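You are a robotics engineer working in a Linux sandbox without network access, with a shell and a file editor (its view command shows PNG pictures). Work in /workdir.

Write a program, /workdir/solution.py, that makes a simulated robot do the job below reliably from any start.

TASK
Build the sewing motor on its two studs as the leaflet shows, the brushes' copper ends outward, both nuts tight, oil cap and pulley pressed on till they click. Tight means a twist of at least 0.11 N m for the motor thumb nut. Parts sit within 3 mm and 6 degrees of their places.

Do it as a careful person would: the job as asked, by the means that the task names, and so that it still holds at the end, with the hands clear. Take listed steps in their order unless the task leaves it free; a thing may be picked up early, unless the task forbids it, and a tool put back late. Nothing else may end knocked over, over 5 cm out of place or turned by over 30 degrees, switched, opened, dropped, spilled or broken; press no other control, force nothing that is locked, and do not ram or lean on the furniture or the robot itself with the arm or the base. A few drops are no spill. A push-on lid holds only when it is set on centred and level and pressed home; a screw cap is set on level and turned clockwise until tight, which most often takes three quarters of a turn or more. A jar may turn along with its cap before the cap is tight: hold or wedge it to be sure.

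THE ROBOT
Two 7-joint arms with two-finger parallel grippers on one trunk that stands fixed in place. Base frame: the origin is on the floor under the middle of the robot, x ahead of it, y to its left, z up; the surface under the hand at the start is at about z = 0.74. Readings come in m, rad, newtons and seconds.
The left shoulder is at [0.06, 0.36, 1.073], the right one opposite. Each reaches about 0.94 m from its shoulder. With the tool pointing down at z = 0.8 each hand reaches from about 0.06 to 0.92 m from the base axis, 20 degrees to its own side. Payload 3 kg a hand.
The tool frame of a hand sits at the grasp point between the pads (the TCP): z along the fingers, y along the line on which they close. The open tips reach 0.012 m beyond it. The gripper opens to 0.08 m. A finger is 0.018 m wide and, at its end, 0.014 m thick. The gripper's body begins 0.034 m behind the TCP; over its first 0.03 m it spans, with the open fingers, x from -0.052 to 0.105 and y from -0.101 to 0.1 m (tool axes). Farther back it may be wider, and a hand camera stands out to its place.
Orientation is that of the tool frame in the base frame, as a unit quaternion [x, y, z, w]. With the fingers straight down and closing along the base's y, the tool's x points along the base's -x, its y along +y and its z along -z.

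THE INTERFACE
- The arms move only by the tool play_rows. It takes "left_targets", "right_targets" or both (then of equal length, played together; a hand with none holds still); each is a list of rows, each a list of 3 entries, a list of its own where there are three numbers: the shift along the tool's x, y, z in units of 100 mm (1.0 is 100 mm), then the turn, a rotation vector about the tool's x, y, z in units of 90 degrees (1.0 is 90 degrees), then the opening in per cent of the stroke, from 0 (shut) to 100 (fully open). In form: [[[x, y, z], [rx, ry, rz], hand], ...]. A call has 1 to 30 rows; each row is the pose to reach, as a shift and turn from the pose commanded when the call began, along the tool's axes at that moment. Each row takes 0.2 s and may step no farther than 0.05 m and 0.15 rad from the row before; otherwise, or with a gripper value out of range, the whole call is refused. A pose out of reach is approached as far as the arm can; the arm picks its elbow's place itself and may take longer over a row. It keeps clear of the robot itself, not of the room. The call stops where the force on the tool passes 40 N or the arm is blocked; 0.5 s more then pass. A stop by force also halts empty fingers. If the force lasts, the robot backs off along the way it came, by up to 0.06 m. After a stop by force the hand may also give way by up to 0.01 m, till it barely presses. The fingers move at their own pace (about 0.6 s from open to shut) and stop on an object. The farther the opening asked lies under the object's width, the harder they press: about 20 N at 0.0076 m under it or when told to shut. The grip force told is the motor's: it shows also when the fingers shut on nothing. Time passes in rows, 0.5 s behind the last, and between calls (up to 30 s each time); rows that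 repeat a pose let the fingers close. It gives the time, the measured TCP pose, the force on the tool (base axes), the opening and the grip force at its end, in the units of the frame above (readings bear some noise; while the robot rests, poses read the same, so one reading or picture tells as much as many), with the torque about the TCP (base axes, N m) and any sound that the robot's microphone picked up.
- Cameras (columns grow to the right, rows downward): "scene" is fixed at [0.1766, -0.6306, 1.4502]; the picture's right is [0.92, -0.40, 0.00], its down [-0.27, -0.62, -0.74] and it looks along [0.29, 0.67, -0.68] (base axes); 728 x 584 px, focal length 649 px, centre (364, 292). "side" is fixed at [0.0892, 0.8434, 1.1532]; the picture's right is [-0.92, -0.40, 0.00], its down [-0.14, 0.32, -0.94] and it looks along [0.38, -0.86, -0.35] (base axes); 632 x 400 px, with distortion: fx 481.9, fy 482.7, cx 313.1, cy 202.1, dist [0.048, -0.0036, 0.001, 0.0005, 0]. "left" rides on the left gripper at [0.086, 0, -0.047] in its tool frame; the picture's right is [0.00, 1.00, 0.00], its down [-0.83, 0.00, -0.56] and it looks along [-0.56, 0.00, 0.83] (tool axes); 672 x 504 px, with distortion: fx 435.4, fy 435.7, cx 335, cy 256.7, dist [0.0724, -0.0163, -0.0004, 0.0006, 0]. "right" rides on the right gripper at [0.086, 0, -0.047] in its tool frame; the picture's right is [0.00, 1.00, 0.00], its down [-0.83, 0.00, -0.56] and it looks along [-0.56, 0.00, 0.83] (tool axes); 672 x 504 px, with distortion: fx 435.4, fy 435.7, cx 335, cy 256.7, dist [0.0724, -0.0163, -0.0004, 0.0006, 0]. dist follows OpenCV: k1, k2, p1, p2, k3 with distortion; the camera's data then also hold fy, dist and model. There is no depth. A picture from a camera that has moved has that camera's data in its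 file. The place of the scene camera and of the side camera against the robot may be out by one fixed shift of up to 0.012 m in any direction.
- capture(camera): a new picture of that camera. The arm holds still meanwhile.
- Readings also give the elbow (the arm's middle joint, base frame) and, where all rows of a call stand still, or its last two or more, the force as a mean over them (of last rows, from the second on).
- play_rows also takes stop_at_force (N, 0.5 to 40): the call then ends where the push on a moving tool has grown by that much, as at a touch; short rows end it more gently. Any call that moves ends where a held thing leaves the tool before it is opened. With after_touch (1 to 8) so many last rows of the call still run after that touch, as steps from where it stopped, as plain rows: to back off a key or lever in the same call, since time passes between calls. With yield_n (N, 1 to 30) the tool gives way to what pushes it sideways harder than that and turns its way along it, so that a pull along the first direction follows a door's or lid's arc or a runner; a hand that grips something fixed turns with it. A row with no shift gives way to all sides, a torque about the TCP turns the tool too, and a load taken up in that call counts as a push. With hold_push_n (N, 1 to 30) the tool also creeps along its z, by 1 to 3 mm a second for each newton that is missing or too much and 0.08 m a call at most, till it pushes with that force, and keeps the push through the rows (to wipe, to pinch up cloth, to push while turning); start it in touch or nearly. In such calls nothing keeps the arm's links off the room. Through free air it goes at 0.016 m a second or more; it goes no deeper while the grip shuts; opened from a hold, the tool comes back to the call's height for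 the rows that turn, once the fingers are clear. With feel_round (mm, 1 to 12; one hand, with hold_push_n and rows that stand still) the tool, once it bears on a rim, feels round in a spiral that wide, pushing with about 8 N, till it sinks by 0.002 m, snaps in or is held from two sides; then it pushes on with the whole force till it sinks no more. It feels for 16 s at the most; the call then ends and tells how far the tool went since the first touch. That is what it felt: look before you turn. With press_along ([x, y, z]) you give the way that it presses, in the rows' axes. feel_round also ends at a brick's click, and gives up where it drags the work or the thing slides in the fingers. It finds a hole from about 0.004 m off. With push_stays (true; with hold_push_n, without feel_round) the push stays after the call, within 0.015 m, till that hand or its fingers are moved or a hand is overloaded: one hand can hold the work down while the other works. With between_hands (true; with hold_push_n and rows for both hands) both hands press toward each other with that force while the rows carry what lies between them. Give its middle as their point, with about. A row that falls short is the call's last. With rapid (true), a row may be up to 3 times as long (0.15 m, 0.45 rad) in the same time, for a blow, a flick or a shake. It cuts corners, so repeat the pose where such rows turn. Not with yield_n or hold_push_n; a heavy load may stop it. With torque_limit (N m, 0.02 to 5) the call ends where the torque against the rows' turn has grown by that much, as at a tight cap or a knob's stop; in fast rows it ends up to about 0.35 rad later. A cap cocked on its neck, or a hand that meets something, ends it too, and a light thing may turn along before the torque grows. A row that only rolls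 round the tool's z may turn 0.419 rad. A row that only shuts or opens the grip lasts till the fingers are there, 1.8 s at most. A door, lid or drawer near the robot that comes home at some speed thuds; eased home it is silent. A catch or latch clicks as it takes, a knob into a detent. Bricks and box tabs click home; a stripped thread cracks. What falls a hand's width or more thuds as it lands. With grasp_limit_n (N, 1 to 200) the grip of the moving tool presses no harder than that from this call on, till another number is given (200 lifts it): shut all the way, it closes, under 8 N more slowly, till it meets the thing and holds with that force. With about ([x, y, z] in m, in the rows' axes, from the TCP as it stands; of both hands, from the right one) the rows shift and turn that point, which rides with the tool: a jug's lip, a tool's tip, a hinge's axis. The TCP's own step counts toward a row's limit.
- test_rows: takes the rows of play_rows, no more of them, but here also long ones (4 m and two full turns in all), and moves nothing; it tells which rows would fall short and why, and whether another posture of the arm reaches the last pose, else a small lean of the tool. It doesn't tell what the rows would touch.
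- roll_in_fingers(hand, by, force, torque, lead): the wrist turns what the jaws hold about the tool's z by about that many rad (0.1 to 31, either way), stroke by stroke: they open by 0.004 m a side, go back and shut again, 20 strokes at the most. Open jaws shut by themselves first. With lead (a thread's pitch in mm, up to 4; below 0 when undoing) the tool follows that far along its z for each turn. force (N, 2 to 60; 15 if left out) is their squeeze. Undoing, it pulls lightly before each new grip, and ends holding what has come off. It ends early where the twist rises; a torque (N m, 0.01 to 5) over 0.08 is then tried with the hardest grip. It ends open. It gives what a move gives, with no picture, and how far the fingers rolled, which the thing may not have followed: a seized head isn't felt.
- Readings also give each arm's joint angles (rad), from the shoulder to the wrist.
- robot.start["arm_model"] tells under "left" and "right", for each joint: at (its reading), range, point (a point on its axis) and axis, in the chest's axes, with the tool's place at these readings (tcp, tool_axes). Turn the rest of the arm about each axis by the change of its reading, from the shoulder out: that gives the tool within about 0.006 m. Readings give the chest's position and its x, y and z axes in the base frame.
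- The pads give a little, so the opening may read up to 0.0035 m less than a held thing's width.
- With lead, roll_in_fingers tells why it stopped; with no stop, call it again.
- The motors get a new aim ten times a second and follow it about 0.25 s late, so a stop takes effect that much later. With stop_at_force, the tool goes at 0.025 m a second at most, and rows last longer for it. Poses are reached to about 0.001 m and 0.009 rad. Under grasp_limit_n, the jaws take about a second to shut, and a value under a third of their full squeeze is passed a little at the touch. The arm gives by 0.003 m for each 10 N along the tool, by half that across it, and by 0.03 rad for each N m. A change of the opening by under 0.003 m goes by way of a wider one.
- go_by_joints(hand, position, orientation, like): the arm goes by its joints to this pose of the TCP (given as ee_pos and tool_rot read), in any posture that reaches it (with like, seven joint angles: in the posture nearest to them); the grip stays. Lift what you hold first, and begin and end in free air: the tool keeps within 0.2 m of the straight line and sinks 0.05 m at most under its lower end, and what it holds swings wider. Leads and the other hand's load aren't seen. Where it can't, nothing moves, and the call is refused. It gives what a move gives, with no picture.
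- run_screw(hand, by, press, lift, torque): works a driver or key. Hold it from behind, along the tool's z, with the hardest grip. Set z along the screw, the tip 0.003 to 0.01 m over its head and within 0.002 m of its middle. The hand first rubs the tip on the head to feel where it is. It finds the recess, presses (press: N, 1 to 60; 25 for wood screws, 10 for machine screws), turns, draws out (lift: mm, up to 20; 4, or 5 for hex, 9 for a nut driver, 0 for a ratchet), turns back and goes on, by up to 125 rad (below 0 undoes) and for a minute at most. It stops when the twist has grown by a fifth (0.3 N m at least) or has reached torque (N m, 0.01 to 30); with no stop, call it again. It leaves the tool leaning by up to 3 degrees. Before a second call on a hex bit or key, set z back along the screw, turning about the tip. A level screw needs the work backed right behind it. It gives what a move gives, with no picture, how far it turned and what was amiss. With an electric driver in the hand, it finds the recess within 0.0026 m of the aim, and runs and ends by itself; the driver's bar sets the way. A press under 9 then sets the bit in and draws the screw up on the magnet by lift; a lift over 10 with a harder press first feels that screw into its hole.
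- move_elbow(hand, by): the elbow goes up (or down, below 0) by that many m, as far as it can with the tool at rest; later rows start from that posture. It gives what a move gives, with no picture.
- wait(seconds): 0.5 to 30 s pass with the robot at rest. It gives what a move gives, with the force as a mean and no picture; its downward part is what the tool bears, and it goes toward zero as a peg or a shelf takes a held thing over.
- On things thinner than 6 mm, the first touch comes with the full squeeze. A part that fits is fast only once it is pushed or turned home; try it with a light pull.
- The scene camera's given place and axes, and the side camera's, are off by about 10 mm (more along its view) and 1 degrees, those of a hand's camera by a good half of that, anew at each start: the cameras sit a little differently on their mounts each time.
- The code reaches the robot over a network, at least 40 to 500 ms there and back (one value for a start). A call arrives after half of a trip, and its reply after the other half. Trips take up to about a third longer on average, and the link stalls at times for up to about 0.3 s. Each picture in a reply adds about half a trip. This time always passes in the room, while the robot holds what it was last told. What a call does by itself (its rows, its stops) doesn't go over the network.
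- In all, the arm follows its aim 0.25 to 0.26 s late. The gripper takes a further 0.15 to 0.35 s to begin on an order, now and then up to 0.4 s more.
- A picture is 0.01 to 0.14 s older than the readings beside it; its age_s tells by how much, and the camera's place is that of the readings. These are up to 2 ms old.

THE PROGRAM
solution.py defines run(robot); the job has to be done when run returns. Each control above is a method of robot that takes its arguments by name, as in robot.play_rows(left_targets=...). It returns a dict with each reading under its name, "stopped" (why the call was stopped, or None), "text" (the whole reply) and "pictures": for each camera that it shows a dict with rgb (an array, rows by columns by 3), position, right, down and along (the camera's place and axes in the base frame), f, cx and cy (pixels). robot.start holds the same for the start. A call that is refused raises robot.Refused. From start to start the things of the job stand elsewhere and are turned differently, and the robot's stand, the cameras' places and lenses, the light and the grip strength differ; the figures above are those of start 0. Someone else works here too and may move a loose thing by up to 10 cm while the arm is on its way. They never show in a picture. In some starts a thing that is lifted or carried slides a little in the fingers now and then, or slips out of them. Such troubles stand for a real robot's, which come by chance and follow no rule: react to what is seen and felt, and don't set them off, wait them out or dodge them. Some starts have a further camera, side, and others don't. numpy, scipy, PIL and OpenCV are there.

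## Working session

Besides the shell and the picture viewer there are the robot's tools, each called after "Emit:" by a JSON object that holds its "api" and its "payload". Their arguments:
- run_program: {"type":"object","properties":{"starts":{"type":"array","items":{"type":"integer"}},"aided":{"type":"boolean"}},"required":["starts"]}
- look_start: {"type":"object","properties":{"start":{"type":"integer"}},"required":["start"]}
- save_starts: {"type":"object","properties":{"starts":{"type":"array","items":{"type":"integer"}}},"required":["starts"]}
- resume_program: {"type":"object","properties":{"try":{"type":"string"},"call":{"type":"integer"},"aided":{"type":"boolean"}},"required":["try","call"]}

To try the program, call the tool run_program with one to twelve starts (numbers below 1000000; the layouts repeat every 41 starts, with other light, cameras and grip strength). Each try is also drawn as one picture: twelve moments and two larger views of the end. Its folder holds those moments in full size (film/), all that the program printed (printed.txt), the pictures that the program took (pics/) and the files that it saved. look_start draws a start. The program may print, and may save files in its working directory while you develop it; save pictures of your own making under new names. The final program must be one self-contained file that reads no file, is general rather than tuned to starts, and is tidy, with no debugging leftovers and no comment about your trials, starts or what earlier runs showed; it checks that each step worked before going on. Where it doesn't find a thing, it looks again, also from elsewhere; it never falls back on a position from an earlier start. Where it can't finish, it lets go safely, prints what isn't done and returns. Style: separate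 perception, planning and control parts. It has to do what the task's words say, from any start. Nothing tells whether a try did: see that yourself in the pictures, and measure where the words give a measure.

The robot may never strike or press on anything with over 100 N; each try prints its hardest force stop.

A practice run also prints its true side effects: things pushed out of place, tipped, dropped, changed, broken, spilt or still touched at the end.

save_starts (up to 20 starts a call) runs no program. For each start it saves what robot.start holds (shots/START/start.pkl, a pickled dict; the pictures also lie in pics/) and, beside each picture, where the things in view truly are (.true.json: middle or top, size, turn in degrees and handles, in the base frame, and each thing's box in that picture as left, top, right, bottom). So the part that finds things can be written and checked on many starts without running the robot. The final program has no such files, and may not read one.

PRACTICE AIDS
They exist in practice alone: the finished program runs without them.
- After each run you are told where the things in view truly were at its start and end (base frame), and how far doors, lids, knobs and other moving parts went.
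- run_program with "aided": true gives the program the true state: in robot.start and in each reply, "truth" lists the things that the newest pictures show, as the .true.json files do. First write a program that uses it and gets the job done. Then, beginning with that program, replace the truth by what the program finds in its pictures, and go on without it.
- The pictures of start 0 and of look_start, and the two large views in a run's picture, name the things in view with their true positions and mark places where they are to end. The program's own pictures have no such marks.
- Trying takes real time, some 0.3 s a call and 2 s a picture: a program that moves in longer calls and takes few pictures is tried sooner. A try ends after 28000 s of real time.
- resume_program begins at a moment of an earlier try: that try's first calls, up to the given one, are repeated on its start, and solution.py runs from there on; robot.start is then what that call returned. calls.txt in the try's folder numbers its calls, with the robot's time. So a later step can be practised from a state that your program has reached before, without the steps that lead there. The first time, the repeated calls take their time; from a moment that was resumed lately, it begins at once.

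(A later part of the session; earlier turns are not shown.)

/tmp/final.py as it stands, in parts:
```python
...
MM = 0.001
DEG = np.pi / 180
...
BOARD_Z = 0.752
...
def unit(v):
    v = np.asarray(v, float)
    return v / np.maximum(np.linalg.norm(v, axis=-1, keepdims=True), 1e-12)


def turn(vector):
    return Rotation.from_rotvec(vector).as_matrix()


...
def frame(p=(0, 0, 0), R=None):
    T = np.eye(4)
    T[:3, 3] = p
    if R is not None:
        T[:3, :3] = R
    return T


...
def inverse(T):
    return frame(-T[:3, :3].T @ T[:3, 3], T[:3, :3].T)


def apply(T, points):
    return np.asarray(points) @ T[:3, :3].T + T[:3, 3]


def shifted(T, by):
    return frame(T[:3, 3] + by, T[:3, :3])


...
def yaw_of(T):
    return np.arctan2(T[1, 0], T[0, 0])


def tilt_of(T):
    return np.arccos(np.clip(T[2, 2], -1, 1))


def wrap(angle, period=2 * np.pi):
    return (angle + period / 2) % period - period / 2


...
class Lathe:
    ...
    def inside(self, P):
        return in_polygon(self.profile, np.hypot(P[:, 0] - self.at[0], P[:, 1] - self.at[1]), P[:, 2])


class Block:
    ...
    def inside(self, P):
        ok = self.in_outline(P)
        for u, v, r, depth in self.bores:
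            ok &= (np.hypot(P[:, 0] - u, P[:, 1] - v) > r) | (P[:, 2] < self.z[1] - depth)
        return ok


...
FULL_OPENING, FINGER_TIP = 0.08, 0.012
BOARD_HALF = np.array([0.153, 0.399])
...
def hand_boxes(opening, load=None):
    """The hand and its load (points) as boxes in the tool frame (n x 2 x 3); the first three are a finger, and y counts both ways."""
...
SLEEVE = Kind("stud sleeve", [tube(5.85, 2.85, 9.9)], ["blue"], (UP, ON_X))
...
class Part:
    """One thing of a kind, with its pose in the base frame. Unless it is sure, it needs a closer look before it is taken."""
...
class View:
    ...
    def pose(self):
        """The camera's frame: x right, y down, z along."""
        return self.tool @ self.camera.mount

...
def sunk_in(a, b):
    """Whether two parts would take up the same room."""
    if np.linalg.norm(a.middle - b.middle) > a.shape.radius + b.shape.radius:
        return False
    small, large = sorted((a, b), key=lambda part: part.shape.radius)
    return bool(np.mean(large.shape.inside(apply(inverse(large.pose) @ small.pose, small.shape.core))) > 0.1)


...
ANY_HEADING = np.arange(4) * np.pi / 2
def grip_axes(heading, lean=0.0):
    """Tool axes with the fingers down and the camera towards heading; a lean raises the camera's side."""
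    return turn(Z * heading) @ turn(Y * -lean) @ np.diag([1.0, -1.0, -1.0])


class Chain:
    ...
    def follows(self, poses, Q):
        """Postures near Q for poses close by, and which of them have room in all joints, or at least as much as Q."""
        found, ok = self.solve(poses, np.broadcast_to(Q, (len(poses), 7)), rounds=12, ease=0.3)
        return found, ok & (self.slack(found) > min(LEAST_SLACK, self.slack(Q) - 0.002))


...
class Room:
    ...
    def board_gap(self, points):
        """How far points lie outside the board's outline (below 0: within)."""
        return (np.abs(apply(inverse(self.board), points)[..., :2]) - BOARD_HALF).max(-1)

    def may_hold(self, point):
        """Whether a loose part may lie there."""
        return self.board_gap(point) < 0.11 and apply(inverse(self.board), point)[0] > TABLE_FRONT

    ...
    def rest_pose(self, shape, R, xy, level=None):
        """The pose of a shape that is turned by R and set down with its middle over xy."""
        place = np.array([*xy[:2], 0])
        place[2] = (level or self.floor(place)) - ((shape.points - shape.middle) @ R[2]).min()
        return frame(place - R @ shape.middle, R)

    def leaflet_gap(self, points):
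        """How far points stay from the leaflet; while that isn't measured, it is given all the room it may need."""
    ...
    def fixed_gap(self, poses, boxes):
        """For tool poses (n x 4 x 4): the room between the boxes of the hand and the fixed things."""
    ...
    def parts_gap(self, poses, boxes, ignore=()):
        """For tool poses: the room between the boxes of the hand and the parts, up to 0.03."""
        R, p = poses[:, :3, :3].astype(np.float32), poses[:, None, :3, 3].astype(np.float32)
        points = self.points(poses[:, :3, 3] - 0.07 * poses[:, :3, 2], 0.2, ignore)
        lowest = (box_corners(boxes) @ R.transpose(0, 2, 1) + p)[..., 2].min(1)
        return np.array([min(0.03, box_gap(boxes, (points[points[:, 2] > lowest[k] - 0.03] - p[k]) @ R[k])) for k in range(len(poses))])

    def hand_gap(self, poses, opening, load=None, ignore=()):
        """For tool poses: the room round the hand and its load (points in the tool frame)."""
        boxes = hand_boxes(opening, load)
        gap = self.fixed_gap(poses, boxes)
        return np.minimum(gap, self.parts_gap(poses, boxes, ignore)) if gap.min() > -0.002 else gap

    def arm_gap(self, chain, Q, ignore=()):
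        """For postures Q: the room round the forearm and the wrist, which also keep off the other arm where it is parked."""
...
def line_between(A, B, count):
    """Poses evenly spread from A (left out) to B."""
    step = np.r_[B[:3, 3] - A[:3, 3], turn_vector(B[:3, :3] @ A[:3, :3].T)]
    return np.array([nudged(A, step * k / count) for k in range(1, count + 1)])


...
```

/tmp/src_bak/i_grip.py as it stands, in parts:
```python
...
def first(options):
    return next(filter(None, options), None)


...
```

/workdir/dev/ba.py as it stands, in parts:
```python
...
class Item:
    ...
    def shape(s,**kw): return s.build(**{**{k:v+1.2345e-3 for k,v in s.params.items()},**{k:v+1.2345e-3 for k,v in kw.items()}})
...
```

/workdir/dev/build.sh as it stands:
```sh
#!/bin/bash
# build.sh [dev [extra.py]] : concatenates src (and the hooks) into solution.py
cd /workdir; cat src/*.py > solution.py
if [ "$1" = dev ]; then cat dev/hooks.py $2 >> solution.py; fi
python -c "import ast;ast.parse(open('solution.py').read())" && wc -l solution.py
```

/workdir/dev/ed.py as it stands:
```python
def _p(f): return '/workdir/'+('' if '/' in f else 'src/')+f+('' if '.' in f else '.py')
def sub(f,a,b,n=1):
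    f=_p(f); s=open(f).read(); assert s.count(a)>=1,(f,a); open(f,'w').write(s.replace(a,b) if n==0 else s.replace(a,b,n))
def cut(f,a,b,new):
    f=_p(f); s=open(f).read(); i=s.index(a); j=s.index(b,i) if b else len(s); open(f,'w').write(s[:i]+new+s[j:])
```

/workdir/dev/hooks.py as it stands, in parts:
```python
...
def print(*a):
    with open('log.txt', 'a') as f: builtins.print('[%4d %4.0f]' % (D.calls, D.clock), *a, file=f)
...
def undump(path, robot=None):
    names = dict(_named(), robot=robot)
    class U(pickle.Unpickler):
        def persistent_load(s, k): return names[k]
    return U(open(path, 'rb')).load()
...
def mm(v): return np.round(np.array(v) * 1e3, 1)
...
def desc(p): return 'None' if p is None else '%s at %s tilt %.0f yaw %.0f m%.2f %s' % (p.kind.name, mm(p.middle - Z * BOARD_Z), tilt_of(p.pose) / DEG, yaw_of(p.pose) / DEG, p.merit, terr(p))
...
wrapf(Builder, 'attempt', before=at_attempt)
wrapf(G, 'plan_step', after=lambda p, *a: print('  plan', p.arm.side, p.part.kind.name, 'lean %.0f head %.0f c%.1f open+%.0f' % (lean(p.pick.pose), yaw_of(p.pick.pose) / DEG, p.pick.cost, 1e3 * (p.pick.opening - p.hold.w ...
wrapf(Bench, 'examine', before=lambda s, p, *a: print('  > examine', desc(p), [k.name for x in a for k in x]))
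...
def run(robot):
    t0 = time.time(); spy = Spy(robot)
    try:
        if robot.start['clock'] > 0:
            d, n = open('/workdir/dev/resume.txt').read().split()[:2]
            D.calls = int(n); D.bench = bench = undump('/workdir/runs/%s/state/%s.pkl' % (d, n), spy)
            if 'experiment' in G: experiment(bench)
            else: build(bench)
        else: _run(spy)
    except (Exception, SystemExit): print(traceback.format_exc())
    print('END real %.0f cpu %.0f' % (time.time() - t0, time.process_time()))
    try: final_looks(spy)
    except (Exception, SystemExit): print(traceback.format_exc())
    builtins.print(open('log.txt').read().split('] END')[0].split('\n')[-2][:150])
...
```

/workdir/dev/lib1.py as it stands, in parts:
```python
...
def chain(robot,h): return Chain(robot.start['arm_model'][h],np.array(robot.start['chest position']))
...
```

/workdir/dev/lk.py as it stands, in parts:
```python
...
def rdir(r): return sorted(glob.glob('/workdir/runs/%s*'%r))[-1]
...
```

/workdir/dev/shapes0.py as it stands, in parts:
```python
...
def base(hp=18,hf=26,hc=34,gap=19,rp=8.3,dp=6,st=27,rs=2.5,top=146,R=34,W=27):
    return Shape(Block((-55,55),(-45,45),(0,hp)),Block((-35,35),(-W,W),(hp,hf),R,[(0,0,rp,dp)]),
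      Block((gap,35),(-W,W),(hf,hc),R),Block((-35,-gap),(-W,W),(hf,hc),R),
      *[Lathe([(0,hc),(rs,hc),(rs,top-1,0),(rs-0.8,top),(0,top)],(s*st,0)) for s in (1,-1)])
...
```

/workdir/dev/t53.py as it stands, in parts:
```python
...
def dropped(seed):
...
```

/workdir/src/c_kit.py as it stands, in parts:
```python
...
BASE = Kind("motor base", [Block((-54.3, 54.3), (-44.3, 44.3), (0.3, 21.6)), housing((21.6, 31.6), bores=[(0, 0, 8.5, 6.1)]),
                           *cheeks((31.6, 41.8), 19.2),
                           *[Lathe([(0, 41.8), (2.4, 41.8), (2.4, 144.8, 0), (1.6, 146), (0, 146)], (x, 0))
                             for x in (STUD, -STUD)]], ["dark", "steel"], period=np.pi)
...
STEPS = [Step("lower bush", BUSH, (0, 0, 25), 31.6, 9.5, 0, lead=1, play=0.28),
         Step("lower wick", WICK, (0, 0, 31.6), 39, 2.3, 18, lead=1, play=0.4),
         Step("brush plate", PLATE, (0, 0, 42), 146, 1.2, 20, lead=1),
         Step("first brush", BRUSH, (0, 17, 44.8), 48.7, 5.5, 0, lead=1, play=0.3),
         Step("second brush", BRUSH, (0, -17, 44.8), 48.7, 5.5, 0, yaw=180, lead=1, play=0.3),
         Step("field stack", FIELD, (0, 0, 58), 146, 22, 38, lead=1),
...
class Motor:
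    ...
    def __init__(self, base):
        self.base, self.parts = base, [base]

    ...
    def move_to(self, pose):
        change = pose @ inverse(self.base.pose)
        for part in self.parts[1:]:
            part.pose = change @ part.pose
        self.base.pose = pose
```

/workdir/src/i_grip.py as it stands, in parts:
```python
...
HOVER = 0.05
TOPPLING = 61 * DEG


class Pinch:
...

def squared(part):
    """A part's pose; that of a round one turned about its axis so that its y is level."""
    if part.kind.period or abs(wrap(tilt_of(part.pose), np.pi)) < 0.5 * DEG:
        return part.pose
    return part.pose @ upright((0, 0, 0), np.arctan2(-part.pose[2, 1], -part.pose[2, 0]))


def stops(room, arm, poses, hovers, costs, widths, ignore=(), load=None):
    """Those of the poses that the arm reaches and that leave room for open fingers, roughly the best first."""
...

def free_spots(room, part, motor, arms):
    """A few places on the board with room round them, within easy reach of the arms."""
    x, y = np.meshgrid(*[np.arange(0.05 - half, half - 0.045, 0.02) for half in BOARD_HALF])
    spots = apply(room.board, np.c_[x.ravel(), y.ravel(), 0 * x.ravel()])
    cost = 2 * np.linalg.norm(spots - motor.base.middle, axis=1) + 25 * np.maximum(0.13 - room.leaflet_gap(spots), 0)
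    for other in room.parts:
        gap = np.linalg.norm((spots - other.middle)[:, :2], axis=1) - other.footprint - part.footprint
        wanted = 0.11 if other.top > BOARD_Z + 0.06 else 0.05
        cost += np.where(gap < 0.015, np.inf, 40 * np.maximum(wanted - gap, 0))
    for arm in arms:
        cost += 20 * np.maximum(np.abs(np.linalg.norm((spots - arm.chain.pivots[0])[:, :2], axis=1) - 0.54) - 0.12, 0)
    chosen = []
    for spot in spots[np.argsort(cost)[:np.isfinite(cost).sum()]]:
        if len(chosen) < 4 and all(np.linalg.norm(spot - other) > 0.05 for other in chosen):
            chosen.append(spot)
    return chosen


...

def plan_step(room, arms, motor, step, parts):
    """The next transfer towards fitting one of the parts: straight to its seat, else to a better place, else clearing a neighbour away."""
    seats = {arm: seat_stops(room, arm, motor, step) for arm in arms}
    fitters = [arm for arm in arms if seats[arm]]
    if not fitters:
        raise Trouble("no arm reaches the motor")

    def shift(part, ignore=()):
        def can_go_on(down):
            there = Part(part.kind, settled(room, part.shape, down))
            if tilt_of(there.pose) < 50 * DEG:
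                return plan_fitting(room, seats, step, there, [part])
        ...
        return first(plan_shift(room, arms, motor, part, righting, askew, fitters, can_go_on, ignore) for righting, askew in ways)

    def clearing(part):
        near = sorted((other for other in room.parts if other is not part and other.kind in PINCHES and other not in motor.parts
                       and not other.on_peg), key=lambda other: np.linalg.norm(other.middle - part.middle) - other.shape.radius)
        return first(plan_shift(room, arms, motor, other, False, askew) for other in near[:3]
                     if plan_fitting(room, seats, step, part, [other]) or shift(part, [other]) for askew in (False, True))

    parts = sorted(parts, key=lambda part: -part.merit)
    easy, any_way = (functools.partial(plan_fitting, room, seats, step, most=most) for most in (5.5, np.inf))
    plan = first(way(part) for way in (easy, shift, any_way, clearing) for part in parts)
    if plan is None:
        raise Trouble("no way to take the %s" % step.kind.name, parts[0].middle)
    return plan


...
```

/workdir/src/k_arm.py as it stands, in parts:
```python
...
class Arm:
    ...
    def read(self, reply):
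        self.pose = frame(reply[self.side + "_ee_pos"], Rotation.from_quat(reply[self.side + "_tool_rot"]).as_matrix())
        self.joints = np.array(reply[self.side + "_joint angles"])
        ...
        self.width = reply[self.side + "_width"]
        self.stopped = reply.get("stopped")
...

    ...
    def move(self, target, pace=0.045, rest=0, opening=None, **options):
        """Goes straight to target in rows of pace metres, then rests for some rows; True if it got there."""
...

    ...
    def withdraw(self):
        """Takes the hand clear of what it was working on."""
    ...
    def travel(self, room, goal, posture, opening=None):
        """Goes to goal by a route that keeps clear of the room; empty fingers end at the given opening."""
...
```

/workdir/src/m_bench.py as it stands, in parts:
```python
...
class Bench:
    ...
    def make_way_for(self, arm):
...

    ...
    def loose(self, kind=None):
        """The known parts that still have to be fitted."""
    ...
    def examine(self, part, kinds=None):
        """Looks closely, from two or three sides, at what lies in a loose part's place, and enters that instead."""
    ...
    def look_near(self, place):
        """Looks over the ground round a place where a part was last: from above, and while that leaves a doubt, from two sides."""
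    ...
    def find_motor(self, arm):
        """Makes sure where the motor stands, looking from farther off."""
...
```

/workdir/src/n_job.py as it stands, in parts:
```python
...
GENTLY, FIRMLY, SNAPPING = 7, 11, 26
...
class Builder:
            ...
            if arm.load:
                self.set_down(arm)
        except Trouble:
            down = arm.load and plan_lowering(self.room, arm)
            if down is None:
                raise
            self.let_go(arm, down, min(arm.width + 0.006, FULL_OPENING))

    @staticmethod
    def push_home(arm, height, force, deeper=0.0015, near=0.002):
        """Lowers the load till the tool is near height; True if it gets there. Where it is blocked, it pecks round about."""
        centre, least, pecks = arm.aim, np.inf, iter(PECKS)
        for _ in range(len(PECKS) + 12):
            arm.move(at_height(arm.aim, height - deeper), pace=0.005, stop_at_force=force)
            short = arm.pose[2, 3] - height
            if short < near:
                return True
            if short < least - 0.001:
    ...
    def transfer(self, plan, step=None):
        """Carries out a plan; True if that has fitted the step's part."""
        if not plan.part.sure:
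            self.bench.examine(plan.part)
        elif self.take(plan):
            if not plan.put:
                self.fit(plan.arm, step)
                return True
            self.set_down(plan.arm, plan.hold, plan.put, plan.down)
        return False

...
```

```bash
cd /workdir; export OMP_NUM_THREADS=1 OPENBLAS_NUM_THREADS=1; cp -r src /tmp/src_039pre; python - <<'E'
exec(open('/workdir/dev/ed.py').read())
f='src/i_grip.py'
sub(f,'''def squared(part):''','''class Push:
    """One fingertip of an open hand comes down behind a part, at the stop start, and pushes it along by way."""

    def __init__(self, arm, part, start, way):
        self.arm, self.part, self.start, self.way = arm, part, start, way


def squared(part):''')
cut(f,'def free_spots(','    for arm in arms:\n        cost += 20','''def crowding(room, part, spots):
    """For spots where a part might lie: how much the things round them would hinder a hand, and the gap to the nearest part."""
    others = [other for other in room.parts if other is not part]
    gaps = np.array([np.linalg.norm((spots - other.middle)[:, :2], axis=1) - other.footprint - part.footprint for other in others])
    wanted = np.array([[0.11 if other.top > BOARD_Z + 0.06 else 0.05] for other in others])
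    return 25 * np.maximum(0.13 - room.leaflet_gap(spots), 0) + 40 * np.maximum(wanted - gaps, 0).sum(0), gaps.min(0)


def free_spots(room, part, motor, arms):
    """A few places on the board with room round them, within easy reach of the arms."""
    x, y = np.meshgrid(*[np.arange(0.05 - half, half - 0.045, 0.02) for half in BOARD_HALF])
    spots = apply(room.board, np.c_[x.ravel(), y.ravel(), 0 * x.ravel()])
    cost, gap = crowding(room, Part(part.kind, part.pose), spots)
    cost += np.where(gap < 0.015, np.inf, 2 * np.linalg.norm(spots - motor.base.middle, axis=1))
''')
sub(f,'''def plan_step(room''','''def open_ways(room, motor, part):
    """The shifts by which a part can slide to where there is more room, the best first."""
    bearings = np.r_[yaw_of(motor.base.pose) + np.arange(0, 360, 30) * DEG, yaw_of(room.board) + ANY_HEADING]
    ways = np.array([turn(Z * bearing) @ X * length for bearing in bearings for length in (0.04, 0.07)])
    ends = part.middle + np.vstack([0 * X, ways])
    cost = crowding(room, part, ends)[0] + 30 * np.maximum(room.board_gap(ends) + 0.03, 0)
    others = [other for other in room.parts if other is not part and not sunk_in(part, other)]

    def is_free(way):
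        slid = [Part(part.kind, shifted(part.pose, way * share)) for share in np.linspace(0, 1, 9)]
        headroom = [room.headroom(apply(there.pose, part.shape.core)).min() for there in slid]
        return (room.may_hold(part.middle + 1.5 * way) and min(headroom) > min(headroom[0], 0) - 0.002
                and not any(sunk_in(there, other) for there in slid for other in others))

    return [ways[k] for k in np.argsort(cost[1:]) if cost[k + 1] < cost[0] and is_free(ways[k])]


def pushing_poses(part, way):
    """Tool poses that put one fingertip of an open hand close behind a part, and their costs."""
    points, ahead = apply(part.pose, part.shape.points), unit(way)
    ground, height, aside = points[:, 2].min(), np.ptp(points[:, 2]), np.cross(Z, ahead)
    tip = np.array(list(itertools.product(*np.linspace(*hand_boxes(FULL_OPENING)[0], 7).T)))
    poses, costs = [], []
    for heading, lean, roll, finger in itertools.product(range(0, 360, 45), (0, -20, 20, 40), (0, 15, 30), (1, -1)):
        R = grip_axes(np.arctan2(way[1], way[0]) + heading * DEG, lean * DEG) @ turn(X * finger * roll * DEG)
        low = tip * [1, finger, 1] @ R.T
        rise = ground + np.clip(height / 4, 1.3 * MM, 3 * MM) - low[:, 2].min()
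        low = low[low[:, 2] + rise < ground + 0.8 * height]
        width = np.ptp(low @ aside)
        for offset in (0, 0.3, -0.3) if width > 0.006 else ():
            place = ahead * ((points @ ahead).min() - 0.004 - (low @ ahead).max()) + aside * ((part.middle - low.mean(0)) @ aside + offset * width)
            poses.append(frame(place + Z * rise, R))
            costs.append(abs(lean) / 30 + roll / 20 + 3 * abs(offset) + 3 * bool(heading % 90))
    return np.array(poses), np.array(costs)


def plan_push(room, arms, motor, part):
    """A way to push a part out of a place where the fingers don't get round it."""
    for way in open_ways(room, motor, part):
        poses, costs = pushing_poses(part, way)
        clear = room.parts_gap(poses, hand_boxes(FULL_OPENING)) > 1 * MM
        poses, costs = poses[clear], costs[clear]
        streams = [zip(stops(room, arm, poses, poses @ frame(Z * -HOVER), costs, [FULL_OPENING - 4.5 * MM] * len(poses)), itertools.repeat(arm))
                   for arm in arms if clear.any()]
        for start, arm in heapq.merge(*streams, key=lambda option: option[0].cost):
            line = line_between(start.pose, shifted(start.pose, way), 12)
            postures, ok = arm.chain.follows(line, start.posture)
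            if ok.all() and room.hand_gap(line, FULL_OPENING, ignore=[part]).min() > 0.8 * MM and room.arm_gap(arm.chain, postures).min() > 0:
                return Push(arm, part, start, way)
    return None


def plan_step(room''')
sub(f,'''    plan = first(way(part) for way in (easy, shift, any_way, clearing) for part in parts)''','''    push = functools.partial(plan_push, room, arms, motor)
    plan = first(way(part) for way in (easy, shift, any_way, clearing, push) for part in parts)''')
sub(f,'''straight to its seat, else to a better place, else clearing a neighbour away."""''','''straight to its seat, else to a better place, else clearing a neighbour away.

    Failing all that, it is a push."""''')
E
cat > dev/t54.py <<'E'
exec(open('/workdir/dev/t53.py').read().split("if __name__=='__main__':\n  for seed")[0])
for seed in map(int,sys.argv[1].split(',')):
    room,motor,arms,st,p,local,where=dropped(seed); t=time.time(); out=[]
    for n in range(4):
        t1=time.time()
        if n==0: pl=plan_push(room,arms,motor,p)
        else:
            try: pl=plan_step(room,arms,motor,st,[p])
            except Trouble: pl=None
        if not isinstance(pl,Push): out.append('OK' if pl else 'NOWAY'); break
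        out.append('push%s l%.0f r%.0f c%.1f %.0fs'%(np.round(pl.way@motor.base.pose[:3,:2]*1e3),lean(pl.start.pose),np.arcsin(pl.start.pose[2,1])/DEG,pl.start.cost,time.time()-t1))
        ground=apply(p.pose,p.shape.points)[:,2].min()
        for share in np.linspace(0.1,1,19):
            q=Part(p.kind,room.rest_pose(p.shape,p.pose[:3,:3],p.middle+share*pl.way))
            if ground>BOARD_Z+0.01 and not motor.base.shape.inside(apply(inverse(motor.base.pose)@q.pose,q.shape.skin)).any(): break
        else:
            if ground>BOARD_Z+0.01: q.pose=shifted(p.pose,pl.way)
        p.pose=q.pose
    print(seed,st.name,where,np.round(local[:2]*1e3),'tilt %.0f'%(tilt_of(p.pose)/DEG),*out,flush=True)
E
(timeout 280 python dev/t54.py $(grep NOWAY /tmp/a53.txt | awk '{print $1}' | paste -sd,) >/tmp/a54.txt 2>&1 & timeout 280 python dev/t54.py $(grep NOWAY /tmp/b53.txt | awk '{print $1}' | paste -sd,) >/tmp/b54.txt 2>&1; wait); cat /tmp/a54.txt /tmp/b54.txt
```

```text
0 first nut board [-72.  -1.] tilt 90 push[ -0. -70.] l-20 r0 c3.2 4s OK
1 upper bush base [-26.  36.] tilt 90 push[-70.  -0.] l20 r0 c3.5 1s push[-0. 70.] l-20 r0 c3.9 6s NOWAY
2 first nut table [-52.  93.] tilt 90 NOWAY
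5 first sleeve board [-64.  21.] tilt 90 push[-0. 70.] l-20 r0 c4.0 2s OK
7 pulley base [-50.  22.] tilt 180 push[-61. -35.] l-20 r0 c3.6 2s OK
9 thrust washer board [ 82. -17.] tilt 0 push[ 61. -35.] l40 r0 c4.0 0s OK
10 second sleeve base [-38. -22.] tilt 90 push[ 35. -61.] l40 r0 c5.2 5s NOWAY
11 lower wick table [71. 57.] tilt 0 NOWAY
15 pulley board [-44.  69.] tilt 90 push[-61.  35.] l20 r0 c3.9 2s OK
16 upper wick base [ 47. -38.] tilt 0 push[69. -9.] l40 r0 c5.6 1s push[ -0. -70.] l20 r0 c3.1 9s OK
24 thrust washer base [52. 24.] tilt 0 push[-0. 70.] l40 r0 c7.4 0s push[40.  0.] l0 r0 c3.0 6s OK
27 lower bush base [ 38. -23.] tilt 90 push[-35. -61.] l-20 r0 c3.8 0s push[-70.   0.] l0 r0 c3.2 6s push[-61.  35.] l0 r0 c2.9 8s OK
33 second nut base [ 7. 40.] tilt 180 push[70.  0.] l44 r23 c6.0 2s OK
34 lower bush base [44. 40.] tilt 90 push[ 0. 70.] l-20 r0 c2.7 1s OK
36 thrust washer base [ 44. -35.] tilt 0 NOWAY
37 first brush table [-68.  14.] tilt 90 NOWAY
38 second brush board [ 56. -56.] tilt 90 push[-33. -61.] l0 r0 c3.0 1s OK
39 pulley board [20. 57.] tilt 90 push[70.  0.] l-20 r0 c4.1 2s OK
40 upper wick board [-70.  20.] tilt 0 push[ 0. 70.] l-20 r0 c3.5 3s NOWAY
44 first sleeve board [-48.  71.] tilt 90 push[-41.  57.] l20 r0 c4.6 1s OK
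51 thrust washer board [-19. -54.] tilt 0 NOWAY
60 first brush base [28. 34.] tilt 90 push[ 61. -35.] l40 r0 c8.0 3s NOWAY
61 thrust washer board [-45.  63.] tilt 0 push[-40.   0.] l0 r0 c5.8 2s NOWAY
62 upper bush board [71. 31.] tilt 90 push[-0. 70.] l-20 r0 c3.1 1s OK
65 first brush board [-62.   6.] tilt 0 NOWAY
66 pulley board [ 23. -56.] tilt 180 push[70.  0.] l-20 r0 c3.8 2s OK
104 first sleeve base [-35.  22.] tilt 90 NOWAY
106 upper wick board [-76. -49.] tilt 0 push[-35. -61.] l40 r0 c4.8 1s OK
110 oil cap board [-11.  61.] tilt 90 push[-70.   0.] l-21 r-14 c3.9 2s OK
111 upper bush base [ 36. -23.] tilt 0 push[-35. -61.] l41 r-11 c5.8 4s push[-40.  -0.] l-20 r0 c7.2 35s push[-40.  -0.] l-20 r0 c4.0 30s OK
114 first brush base [-41. -21.] tilt 90 push[ 16. -68.] l40 r0 c7.7 2s push[-70.   0.] l0 r0 c2.8 3s OK
117 lower wick table [40. 55.] tilt 0 push[70. -0.] l0 r0 c3.1 0s push[70. -0.] l0 r-15 c5.1 5s NOWAY
118 thrust washer base [ 28. -33.] tilt 0 NOWAY
122 second nut board [-64.   4.] tilt 90 push[ -4. -70.] l-20 r0 c4.3 4s OK
124 second nut board [  9. -62.] tilt 90 push[70. -0.] l-21 r14 c3.7 3s OK
131 upper bush table [102.  41.] tilt 90 NOWAY
133 upper wick base [ 51. -22.] tilt 0 push[61. 35.] l44 r23 c6.1 2s push[  0. -70.] l-20 r0 c3.7 11s NOWAY
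134 second sleeve board [ -1. -57.] tilt 90 push[-70.   0.] l44 r-23 c9.4 4s OK
137 upper bush base [-46. -14.] tilt 90 push[ -0. -70.] l40 r0 c4.9 1s push[-40.   0.] l20 r0 c3.7 9s OK
141 thrust washer table [-88.  13.] tilt 0 NOWAY
142 lower bush board [-64.  15.] tilt 0 push[-8. 70.] l20 r0 c4.0 1s OK
143 second nut board [-64.  29.] tilt 180 push[-0. 70.] l20 r0 c3.6 2s OK
146 second nut base [-41.  39.] tilt 90 push[-1. 70.] l20 r0 c3.8 1s push[-70.  -0.] l-21 r14 c4.7 4s OK
150 upper wick base [37. 33.] tilt 0 NOWAY
153 first sleeve base [-42. -34.] tilt 90 push[-70.   0.] l44 r-23 c6.2 1s push[ -0. -70.] l-20 r0 c7.8 6s OK
```

```bash
cd /workdir; export OMP_NUM_THREADS=1 OPENBLAS_NUM_THREADS=1; cat > dev/t55.py <<'E'
exec(open('/workdir/dev/t53.py').read().split("if __name__=='__main__':\n  for seed")[0])
def why(room,motor,arms,p):
    W=open_ways(room,motor,p)
    print('   board local',np.round(apply(inverse(room.board),p.middle)*1e3),'base',np.round(apply(inverse(room.board),motor.base.middle)[:2]*1e3),'leaf gap %.0f'%(room.leaflet_gap(p.middle)*1e3),'ways',len(W))
    for way in W[:5]:
        poses,costs=pushing_poses(p,way); B=hand_boxes(FULL_OPENING)
        a=room.parts_gap(poses,B)>1*MM; b=room.fixed_gap(poses,B)>0.8*MM
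        n=[len(list(stops(room,arm,poses[a&b],poses[a&b]@frame(Z*-HOVER),costs[a&b],[0.0755]*(a&b).sum()))) if (a&b).any() else 0 for arm in arms]
        print('     ',np.round(way[:2]*1e3),len(poses),'parts ok',a.sum(),'fixed ok',b.sum(),'both',(a&b).sum(),'stops',n)
if __name__=='__main__':
  for seed in map(int,sys.argv[1].split(',')):
    room,motor,arms,st,p,local,where=dropped(seed); print(seed,st.name,where,np.round(local[:2]*1e3)); why(room,motor,arms,p)
E
cat > dev/t56.py <<'E'
exec(open('/workdir/dev/lk.py').read().split("if __name__")[0])
exec('def why'+open('/workdir/dev/t55.py').read().split('def why')[1].split('if __name__')[0])
b=undump(rdir('038_start248')+'/state/730.pkl'); room=b.room
p=b.loose(SLEEVE)[0]; why(room,b.motor,b.arms,p); pl=plan_push(room,b.arms,b.motor,p); print(pl and (pl.arm.side,mm(pl.way),lean(pl.start.pose),pl.start.cost))
E
bash dev/build.sh dev; (python dev/t55.py 2,11,37,131,141,51,65,36 > /tmp/a55.txt 2>&1 & python dev/t56.py > /tmp/b55.txt 2>&1; wait); cat /tmp/a55.txt /tmp/b55.txt
```

```text
3014 solution.py
2 first nut table [-52.  93.]
   board local [195. 101.  -3.] base [105.  44.] leaf gap 13 ways 3
      [-4. 70.] 576 parts ok 162 fixed ok 10 both 0 stops [0, 0]
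      [-2. 40.] 576 parts ok 162 fixed ok 10 both 0 stops [0, 0]
      [-22.  33.] 576 parts ok 213 fixed ok 0 both 0 stops [0, 0]
11 lower wick table [71. 57.]
   board local [ 205. -209.   -9.] base [ 137. -271.] leaf gap 29 ways 8
      [ 38. -58.] 528 parts ok 149 fixed ok 1 both 0 stops [0, 0]
      [  4. -70.] 528 parts ok 176 fixed ok 0 both 0 stops [0, 0]
      [-36.  18.] 528 parts ok 142 fixed ok 17 both 3 stops [0, 0]
      [ -0. -70.] 528 parts ok 172 fixed ok 0 both 0 stops [0, 0]
      [ 22. -33.] 528 parts ok 149 fixed ok 1 both 0 stops [0, 0]
37 first brush table [-68.  14.]
   board local [-169.  -89.   -9.] base [-146.  -23.] leaf gap 352 ways 4
      [ -0. -70.] 468 parts ok 0 fixed ok 261 both 0 stops [0, 0]
      [ -9. -69.] 468 parts ok 0 fixed ok 199 both 0 stops [0, 0]
      [ -0. -40.] 468 parts ok 0 fixed ok 261 both 0 stops [0, 0]
      [ -5. -40.] 468 parts ok 0 fixed ok 199 both 0 stops [0, 0]
131 upper bush table [102.  41.]
   board local [ 236. -224.   -4.] base [ 137. -271.] leaf gap 45 ways 1
      [  4. -70.] 576 parts ok 265 fixed ok 3 both 0 stops [0, 0]
141 thrust washer table [-88.  13.]
   board local [179.  28. -10.] base [90. 29.] leaf gap 25 ways 8
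      [ 0. 70.] 240 parts ok 44 fixed ok 0 both 0 stops [0, 0]
      [ -0. -70.] 240 parts ok 43 fixed ok 0 both 0 stops [0, 0]
      [-9. 69.] 240 parts ok 53 fixed ok 0 both 0 stops [0, 0]
      [15. 37.] 240 parts ok 25 fixed ok 1 both 0 stops [0, 0]
      [  5. -40.] 240 parts ok 45 fixed ok 2 both 0 stops [0, 0]
51 thrust washer board [-19. -54.]
   board local [ 121. -326.    2.] base [ 137. -271.] leaf gap 142 ways 18
      [-31. -63.] 240 parts ok 0 fixed ok 172 both 0 stops [0, 0]
      [ -0. -70.] 240 parts ok 0 fixed ok 178 both 0 stops [0, 0]
      [  4. -70.] 240 parts ok 0 fixed ok 183 both 0 stops [0, 0]
      [-58. -38.] 240 parts ok 0 fixed ok 159 both 0 stops [0, 0]
      [ 38. -58.] 240 parts ok 0 fixed ok 180 both 0 stops [0, 0]
65 first brush board [-62.   6.]
   board local [118. 109.   6.] base [108.  47.] leaf gap 95 ways 16
      [-32.  62.] 576 parts ok 0 fixed ok 374 both 0 stops [0, 0]
      [ 0. 70.] 576 parts ok 0 fixed ok 412 both 0 stops [0, 0]
      [ 4. 70.] 576 parts ok 0 fixed ok 418 both 0 stops [0, 0]
      [-59.  38.] 576 parts ok 0 fixed ok 336 both 0 stops [0, 0]
      [-18.  36.] 576 parts ok 0 fixed ok 374 both 0 stops [0, 0]
36 thrust washer base [ 44. -35.]
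   board local [66. -6. 23.] base [ 10. -13.] leaf gap 120 ways 22
      [68. 18.] 240 parts ok 0 fixed ok 231 both 0 stops [0, 0]
      [70.  0.] 240 parts ok 0 fixed ok 240 both 0 stops [0, 0]
      [50. 49.] 240 parts ok 1 fixed ok 221 both 0 stops [0, 0]
      [ 68. -18.] 240 parts ok 0 fixed ok 234 both 0 stops [0, 0]
      [ 49. -50.] 240 parts ok 2 fixed ok 225 both 2 stops [0, 0]
   board local [161.  -3.  -6.] base [105.  44.] leaf gap 51 ways 11
      [  4. -70.] 576 parts ok 4 fixed ok 14 both 0 stops [0, 0]
      [ 39. -58.] 576 parts ok 0 fixed ok 0 both 0 stops [0, 0]
      [ -0. -70.] 576 parts ok 5 fixed ok 25 both 0 stops [0, 0]
      [ 22. -33.] 576 parts ok 0 fixed ok 0 both 0 stops [0, 0]
      [ 36. -18.] 576 parts ok 0 fixed ok 0 both 0 stops [0, 0]
None
```

```bash
cd /workdir; export OMP_NUM_THREADS=1 OPENBLAS_NUM_THREADS=1; cat > dev/t57.py <<'E'
import sys
if sys.argv[1]=='real': exec(open('/workdir/dev/lk.py').read().split("if __name__")[0])
else: exec(open('/workdir/dev/t53.py').read().split("if __name__=='__main__':\n  for seed")[0])
def search(room,motor,p,opening=FULL_OPENING):
    B=hand_boxes(opening); tip=np.array(list(itertools.product(*np.linspace(*B[0], 5).T)))
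    points=apply(p.pose,p.shape.points); ground,height=points[:,2].min(),np.ptp(points[:,2])
    for way in [w for w in open_ways(room,motor,p) if np.linalg.norm(w)>0.05][:3]:
        ahead=unit(way); aside=np.cross(Z,ahead)
        def pose(v):
            heading,ln,roll,offset,up,back=v
            R=grip_axes(np.arctan2(way[1],way[0])+heading*DEG,ln*DEG)@turn(X*finger*roll*DEG)
            low=tip*[1,finger,1]@R.T
            rise=ground+1.3*MM+up*max(height*0.6-1.3*MM,0)-low[:,2].min()
            low=low[low[:,2]+rise<ground+0.8*height]; width=np.ptp(low@aside)
            return frame(ahead*((points@ahead).min()-back*MM-(low@ahead).max())+aside*((p.middle-low.mean(0))@aside+offset*width)+Z*rise,R)
        def f(v):
            P=pose(v)[None]; return -min(room.fixed_gap(P,B)[0],room.parts_gap(P,B)[0])*1e3
        for finger in (1,-1):
            r=optimize.differential_evolution(f,[(0,360),(-30,50),(-10,35),(-0.45,0.45),(0,1),(3,12)],maxiter=25,popsize=10,seed=1,polish=False)
            print('   ',np.round(way[:2]*1e3),finger,'gap %.1f'%-r.fun,np.round(r.x,1),flush=True)
if sys.argv[1]=='real':
    b=undump(rdir('038_start248')+'/state/730.pkl'); search(b.room,b.motor,b.loose(SLEEVE)[0])
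else:
  for seed in map(int,sys.argv[1].split(',')):
    room,motor,arms,st,p,local,where=dropped(seed); print(seed,st.name,where,np.round(local[:2]*1e3)); search(room,motor,p)
E
(python dev/t57.py 37,141,51,65 > /tmp/a55.txt 2>&1 & (python dev/t57.py real; python dev/t57.py 36,104,11) > /tmp/b55.txt 2>&1; wait); cat /tmp/a55.txt /tmp/b55.txt
```

```text
37 first brush table [-68.  14.]
    [ -0. -70.] 1 gap -4.4 [81.8 42.5 29.6  0.   0.7  8.4]
    [ -0. -70.] -1 gap -4.1 [210.5  37.9  27.2   0.1   1.   11.9]
    [ -9. -69.] 1 gap -4.1 [97.8 32.9 31.4  0.   1.   9.6]
    [ -9. -69.] -1 gap -4.2 [242.1  28.3  30.6  -0.4   0.9  11.2]
141 thrust washer table [-88.  13.]
    [ 0. 70.] 1 gap -1.6 [ 79.8 -10.6   3.9   0.4   0.4  10.7]
    [ 0. 70.] -1 gap -8.7 [ 73.6 -10.4  12.2  -0.3   0.6   4.6]
    [ -0. -70.] 1 gap -2.4 [251.2  -2.5  33.6  -0.4   0.7  11.4]
    [ -0. -70.] -1 gap 2.1 [279.7  -4.9   0.2  -0.4   1.    7.6]
    [-9. 69.] 1 gap -2.5 [ 71.  -10.7   3.3   0.4   0.8   8.1]
    [-9. 69.] -1 gap -8.3 [261.   35.6  -2.6  -0.3   0.9   8.3]
51 thrust washer board [-19. -54.]
    [-31. -63.] 1 gap -3.3 [208.7  17.3   1.1   0.1   0.    4.9]
    [-31. -63.] -1 gap -3.6 [201.8  16.4  -3.3   0.2   0.2   3. ]
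    [ -0. -70.] 1 gap -3.4 [179.9  16.8   1.2  -0.    0.    5.2]
    [ -0. -70.] -1 gap -3.9 [154.5  17.1  -1.5  -0.4   0.1   3.1]
    [  4. -70.] 1 gap -3.3 [180.6  17.3  -0.4   0.1   0.1   5.6]
    [  4. -70.] -1 gap -3.9 [158.4  21.4   0.1   0.3   0.1   4.6]
65 first brush board [-62.   6.]
    [-32.  62.] 1 gap -2.6 [282.7 -10.8   0.3  -0.3   0.    8.7]
    [-32.  62.] -1 gap -2.6 [100.5   9.3  -0.2  -0.4   0.   12. ]
    [ 0. 70.] 1 gap -3.2 [331.2 -14.3   0.2  -0.4   0.    3.2]
    [ 0. 70.] -1 gap -3.6 [147.5  14.8   0.7  -0.4   0.    4.2]
    [ 4. 70.] 1 gap -3.2 [357.9 -16.8   0.5  -0.3   0.    5.5]
    [ 4. 70.] -1 gap -3.3 [163.9  15.8   0.2  -0.3   0.    3.6]
    [  4. -70.] 1 gap -0.7 [151.9  46.7  26.7   0.    1.    4.4]
    [  4. -70.] -1 gap 1.3 [286.9   5.6  34.9   0.3   0.7   3.5]
    [ 39. -58.] 1 gap -2.7 [124.4  42.2  29.2   0.4   0.5   5.6]
    [ 39. -58.] -1 gap -4.6 [ 12.6 -25.5   2.1   0.4   0.9   3.9]
    [ -0. -70.] 1 gap -0.7 [152.9  48.5  27.1  -0.1   1.    7. ]
    [ -0. -70.] -1 gap 1.9 [289.6   5.   34.8   0.4   0.6   3.3]
36 thrust washer base [ 44. -35.]
    [68. 18.] 1 gap 1.4 [195.1  48.1  22.6  -0.2   1.    4.1]
    [68. 18.] -1 gap 0.7 [142.8  44.3  21.9  -0.2   1.    4.5]
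    [70.  0.] 1 gap 1.1 [226.9  45.4  28.3   0.4   1.    3.9]
    [70.  0.] -1 gap 1.1 [156.4  46.2  25.7   0.4   1.    4.3]
    [50. 49.] 1 gap 3.2 [167.5  42.5  12.9  -0.4   0.8   6.2]
    [50. 49.] -1 gap 1.8 [96.6 49.5 32.9  0.1  1.   7.6]
104 first sleeve base [-35.  22.]
    [ 49. -50.] 1 gap -4.4 [133.5  49.3  -1.7  -0.3   0.1   5.9]
    [ 49. -50.] -1 gap -4.2 [122.5  49.4   3.2  -0.4   0.1   4.7]
    [ 67. -19.] 1 gap -3.0 [121.6  29.   -2.4  -0.4   0.1   6.1]
    [ 67. -19.] -1 gap -3.5 [67.7 49.7  2.4 -0.4  0.   7.1]
    [ 17. -68.] 1 gap -4.5 [235.   39.8  -0.6   0.4   0.    7.6]
    [ 17. -68.] -1 gap -4.6 [262.5  38.    1.7   0.4   0.    7.6]
11 lower wick table [71. 57.]
    [ 38. -58.] 1 gap 3.3 [113.9   6.2   9.4  -0.4   0.7   9.5]
    [ 38. -58.] -1 gap 3.7 [281.3  -0.5   7.9  -0.4   0.9   3.7]
    [  4. -70.] 1 gap -6.0 [132.5  22.6   8.3  -0.4   0.2   3.4]
    [  4. -70.] -1 gap -3.4 [325.5   7.1   2.8  -0.3   1.    3.4]
    [ -0. -70.] 1 gap -5.4 [290.1  -6.5  20.5  -0.3   0.7   3.7]
    [ -0. -70.] -1 gap -7.2 [148.8  47.7  -5.4  -0.2   0.7   5.9]
```

```bash
cd /workdir; export OMP_NUM_THREADS=1 OPENBLAS_NUM_THREADS=1; python - <<'E'
exec(open('/workdir/dev/ed.py').read())
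f='src/i_grip.py'
cut(f,'def open_ways(','def plan_step(room','''def slides_freely(room, part, way, ignore=()):
    """Whether nothing stands in the way of a part that is pushed along the ground."""
    others = [other for other in room.parts if other not in (part, *ignore) and not sunk_in(part, other)]
    slid = [Part(part.kind, shifted(part.pose, way * share)) for share in np.linspace(0, 1, 9)]
    headroom = [room.headroom(apply(there.pose, part.shape.core)).min() for there in slid]
    return min(headroom) > min(headroom[0], 0) - 0.002 and not any(sunk_in(there, other) for there in slid for other in others)


def ways_into_the_open(room, motor, part):
    """The shifts by which a part can slide to where there is more room, the best first."""
    bearings = np.r_[yaw_of(motor.base.pose) + np.arange(0, 360, 30) * DEG, yaw_of(room.board) + ANY_HEADING]
    ways = np.array([0 * X] + [turn(Z * bearing) @ X * length for bearing in bearings for length in (0.04, 0.07)])
    cost = crowding(room, part, part.middle + ways)[0] + 30 * np.maximum(room.board_gap(part.middle + ways) + 0.03, 0)
    return [ways[k] for k in np.argsort(cost)
            if cost[k] < cost[0] and room.may_hold(part.middle + 1.5 * ways[k]) and slides_freely(room, part, ways[k])]


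def ways_aside(room, motor, part):
    """The small shifts by which the motor can slide away from a part and stay well on the board."""
    middle, ways = motor.base.middle, [turn(Z * (yaw_of(motor.base.pose) + bearing)) @ X * MOTOR_LEEWAY for bearing in ANY_HEADING]
    return [way for way in sorted(ways, key=lambda way: way @ (part.middle - middle))[:2]
            if room.board_gap(middle + way) < max(-0.04, room.board_gap(middle) + 0.005)
            and room.leaflet_gap(middle + way) > min(0.15, room.leaflet_gap(middle) - 0.005)
            and slides_freely(room, motor.base, 1.3 * way, motor.parts)]


def pushing_poses(part, way):
    """Tool poses that put one fingertip of an open hand close behind a part, and their costs."""
    points, ahead = apply(part.pose, part.shape.points), unit(way)
    ground, height, aside = points[:, 2].min(), min(np.ptp(points[:, 2]), 0.02), np.cross(Z, ahead)
    tip = np.array(list(itertools.product(*np.linspace(*hand_boxes(FULL_OPENING)[0], 7).T)))
    poses, costs = [], []
    for heading, lean, roll, finger in itertools.product(range(0, 360, 18), (0, -20, 20, 42), (0, 15, 32), (1, -1)):
        R = grip_axes(np.arctan2(way[1], way[0]) + heading * DEG, lean * DEG) @ turn(X * finger * roll * DEG)
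        low = tip * [1, finger, 1] @ R.T
        rise = ground + 0.42 * height - low[:, 2].min()
        low = low[low[:, 2] + rise < ground + 0.9 * height]
        width, behind = np.ptp(low @ aside), (points @ ahead).min() - 0.004 - (low @ ahead).max()
        for offset in (0, 0.3, -0.3) if width > 0.006 else ():
            poses.append(frame(ahead * behind + aside * ((part.middle - low.mean(0)) @ aside + offset * width) + Z * rise, R))
            costs.append(abs(lean) / 30 + roll / 20 + 3 * abs(offset) + abs(wrap(heading, 90)) / 12)
    return np.array(poses), np.array(costs)


def plan_push(room, arms, part, ways, ignore=()):
    """A push of a part along the first of the ways for which there is room; ignore has what moves with it."""
    for way in ways:
        poses, costs = pushing_poses(part, way)
        clear = room.parts_gap(poses, hand_boxes(FULL_OPENING)) > 1 * MM
        poses, costs, widths = poses[clear], costs[clear], [FULL_OPENING - 4.5 * MM] * clear.sum()
        streams = [zip(stops(room, arm, poses, poses @ frame(Z * -HOVER), costs, widths), itertools.repeat(arm)) for arm in arms if widths]
        for start, arm in itertools.islice(heapq.merge(*streams, key=lambda option: option[0].cost), 60):
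            line = line_between(start.pose, shifted(start.pose, way), 12)
            postures, ok = arm.chain.follows(line, start.posture)
            gap = room.hand_gap(line, FULL_OPENING, ignore=[part, *ignore]).min()
            if ok.all() and gap > 0.8 * MM and room.arm_gap(arm.chain, postures, ignore).min() > 0:
                return Push(arm, part, start, way)
    return None


''')
sub(f,'''    push = functools.partial(plan_push, room, arms, motor)
''','')
sub(f,'''    parts = sorted(parts, key=lambda part: -part.merit)
''','''    def push(part):
        return (plan_push(room, arms, part, ways_into_the_open(room, motor, part)[:8])
                or plan_push(room, arms, motor.base, [] if motor.was_pushed else ways_aside(room, motor, part), motor.parts))

    parts = sorted(parts, key=lambda part: -part.merit)
''')
sub(f,'''The next transfer towards fitting one of the parts: straight to its seat, else to a better place, else clearing a neighbour away.

    Failing all that, it is a push."""''','''The next move towards fitting one of the parts.

    That is a transfer straight to its seat, else one to a better place, else one that clears a neighbour away, else a push.
    """''')
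sub(f,'TOPPLING = 61 * DEG\n','TOPPLING = 61 * DEG\nMOTOR_LEEWAY = 0.038\n')
sub('src/c_kit.py','''        self.base, self.parts = base, [base]''','''        self.base, self.parts, self.was_pushed = base, [base], False''')
f='src/n_job.py'
sub(f,'''    @staticmethod
    def push_home''','''    def push_along(self, plan):
        """Pushes a loose part or the motor along the ground with a fingertip, and looks where it has got to."""
        arm, part, start = plan.arm, plan.part, plan.start
        self.bench.make_way_for(arm)
        arm.travel(self.room, start.hover, start.posture, start.opening)
        arm.way_out = start.opening, start.hover
        arm.missed.append(start.hover)
        if arm.move(start.pose, pace=0.01, stop_at_force=GENTLY):
            self.motor.was_pushed |= part.kind is BASE
            arm.move(shifted(start.pose, plan.way), pace=0.005, stop_at_force=SNAPPING if part.kind is BASE else GENTLY)
            arm.move(start.pose, pace=0.015, stop_at_force=GENTLY)
        arm.withdraw()
        if part.kind is BASE:
            self.bench.find_motor(arm)
        else:
            self.room.parts.remove(part)
            self.bench.look_near(part.middle + plan.way)

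    @staticmethod
    def push_home''')
sub(f,'''        if not plan.part.sure:
            self.bench.examine(plan.part)''','''        if isinstance(plan, Push):
            self.push_along(plan)
        elif not plan.part.sure:
            self.bench.examine(plan.part)''')
sub('dev/hooks.py',"""after=lambda p, *a: print('  plan', p.arm.side,""","""after=lambda p, *a: print('  PUSH', p.arm.side, desc(p.part), 'by', mm(p.way), 'lean %.0f roll %.0f c%.1f' % (lean(p.start.pose), np.arcsin(p.start.pose[2, 1]) / DEG, p.start.cost)) if isinstance(p, Push) else print('  plan', p.arm.side,""")
sub('dev/hooks.py',"""            if 'experiment' in G""","""            bench.motor.__dict__.setdefault('was_pushed', False)
            if 'experiment' in G""")
sub('dev/t54.py',"if n==0: pl=plan_push(room,arms,motor,p)","if n==0: pl=plan_push(room,arms,p,ways_into_the_open(room,motor,p)[:8]) or plan_push(room,arms,motor.base,ways_aside(room,motor,p),motor.parts)")
sub('dev/t54.py',"        ground=apply","        if pl.part is motor.base: out.append('MOTOR'); motor.move_to(shifted(motor.base.pose,pl.way*0.9)); motor.was_pushed=True; continue\n        ground=apply")
E
bash dev/build.sh dev
cat > dev/t56.py <<'E'
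exec(open('/workdir/dev/lk.py').read().split("if __name__")[0])
b=undump(rdir('038_start248')+'/state/730.pkl'); room=b.room; b.motor.was_pushed=False
p=b.loose(SLEEVE)[0]
for _ in range(3):
    t=time.time(); pl=plan_step(room,b.arms,b.motor,STEPS[14],[p])
    if not isinstance(pl,Push): print('transfer'); break
    print(pl.part.kind.name,pl.arm.side,mm(pl.way),lean(pl.start.pose),pl.start.cost,time.time()-t)
    if pl.part is p: p.pose=shifted(p.pose,pl.way)
    else: b.motor.move_to(shifted(b.motor.base.pose,0.9*pl.way)); b.motor.was_pushed=True
E
(timeout 400 python dev/t54.py 1,2,10,11,36,37,40,51,60,61,65 > /tmp/a55.txt 2>&1 & (python dev/t56.py; timeout 300 python dev/t54.py 104,117,118,131,133,141,150) > /tmp/b55.txt 2>&1; wait); cat /tmp/a55.txt /tmp/b55.txt
```

```text
3048 solution.py
1 upper bush base [-26.  36.] tilt 90 push[-70.  -0.] l20 r0 c3.5 3s push[-0. 70.] l-20 r0 c3.9 9s push[ -0. -38.] l-20 r0 c3.9 8s MOTOR OK
2 first nut table [-52.  93.] tilt 90 push[38.  0.] l20 r0 c2.8 4s MOTOR NOWAY
10 second sleeve base [-38. -22.] tilt 90 push[38.  0.] l-20 r0 c3.1 8s MOTOR OK
11 lower wick table [71. 57.] tilt 0 push[ -0. -38.] l0 r0 c2.1 5s MOTOR NOWAY
36 thrust washer base [ 44. -35.] tilt 0 push[-38.  -0.] l20 r0 c2.6 7s MOTOR push[70.  0.] l0 r0 c3.8 7s OK
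37 first brush table [-68.  14.] tilt 90 push[38. -0.] l20 r0 c2.9 4s MOTOR push[-69.  -9.] l0 r0 c2.1 2s push[-40.  -5.] l0 r0 c2.1 2s NOWAY
40 upper wick board [-70.  20.] tilt 0 push[38.  0.] l-20 r0 c3.3 7s MOTOR OK
51 thrust washer board [-19. -54.] tilt 0 push[ 0. 38.] l0 r0 c3.8 4s MOTOR OK
60 first brush base [28. 34.] tilt 90 push[ -0. -38.] l0 r0 c2.2 6s MOTOR OK
61 thrust washer board [-45.  63.] tilt 0 push[ -0. -38.] l-20 r0 c3.0 4s MOTOR OK
65 first brush board [-62.   6.] tilt 0 push[38.  0.] l-23 r30 c6.4 7s MOTOR OK
motor base left [-2.4 37.9  0. ] 19.999999999999996 2.6687679545493417 8.618286848068237
stud sleeve right [ -0. -70.   0.] 0.0 3.1482346949336932 1.5570259094238281
transfer
104 first sleeve base [-35.  22.] tilt 90 push[38.  0.] l20 r0 c2.6 8s MOTOR OK
117 lower wick table [40. 55.] tilt 0 push[70. -0.] l0 r0 c3.1 1s push[70. -0.] l0 r-15 c5.1 6s push[-38.  -0.] l20 r0 c3.1 4s MOTOR push[-40.  -5.] l20 r0 c5.4 5s
118 thrust washer base [ 28. -33.] tilt 0 push[-38.   0.] l20 r0 c2.9 4s MOTOR push[ 61. -33.] l20 r0 c3.3 6s push[ -0. -70.] l0 r0 c2.0 8s OK
131 upper bush table [102.  41.] tilt 90 push[ -0. -38.] l-21 r-14 c5.3 2s MOTOR NOWAY
133 upper wick base [ 51. -22.] tilt 0 push[61. 35.] l47 r23 c6.2 4s push[ 0. 38.] l-20 r0 c3.1 14s MOTOR push[  0. -70.] l20 r0 c3.5 11s NOWAY
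141 thrust washer table [-88.  13.] tilt 0 push[38. -0.] l20 r0 c2.5 3s MOTOR NOWAY
150 upper wick base [37. 33.] tilt 0 push[ -0. -38.] l-20 r0 c3.1 7s MOTOR push[-0. 70.] l20 r0 c4.6 11s push[-61.  35.] l0 r0 c3.0 12s OK
```

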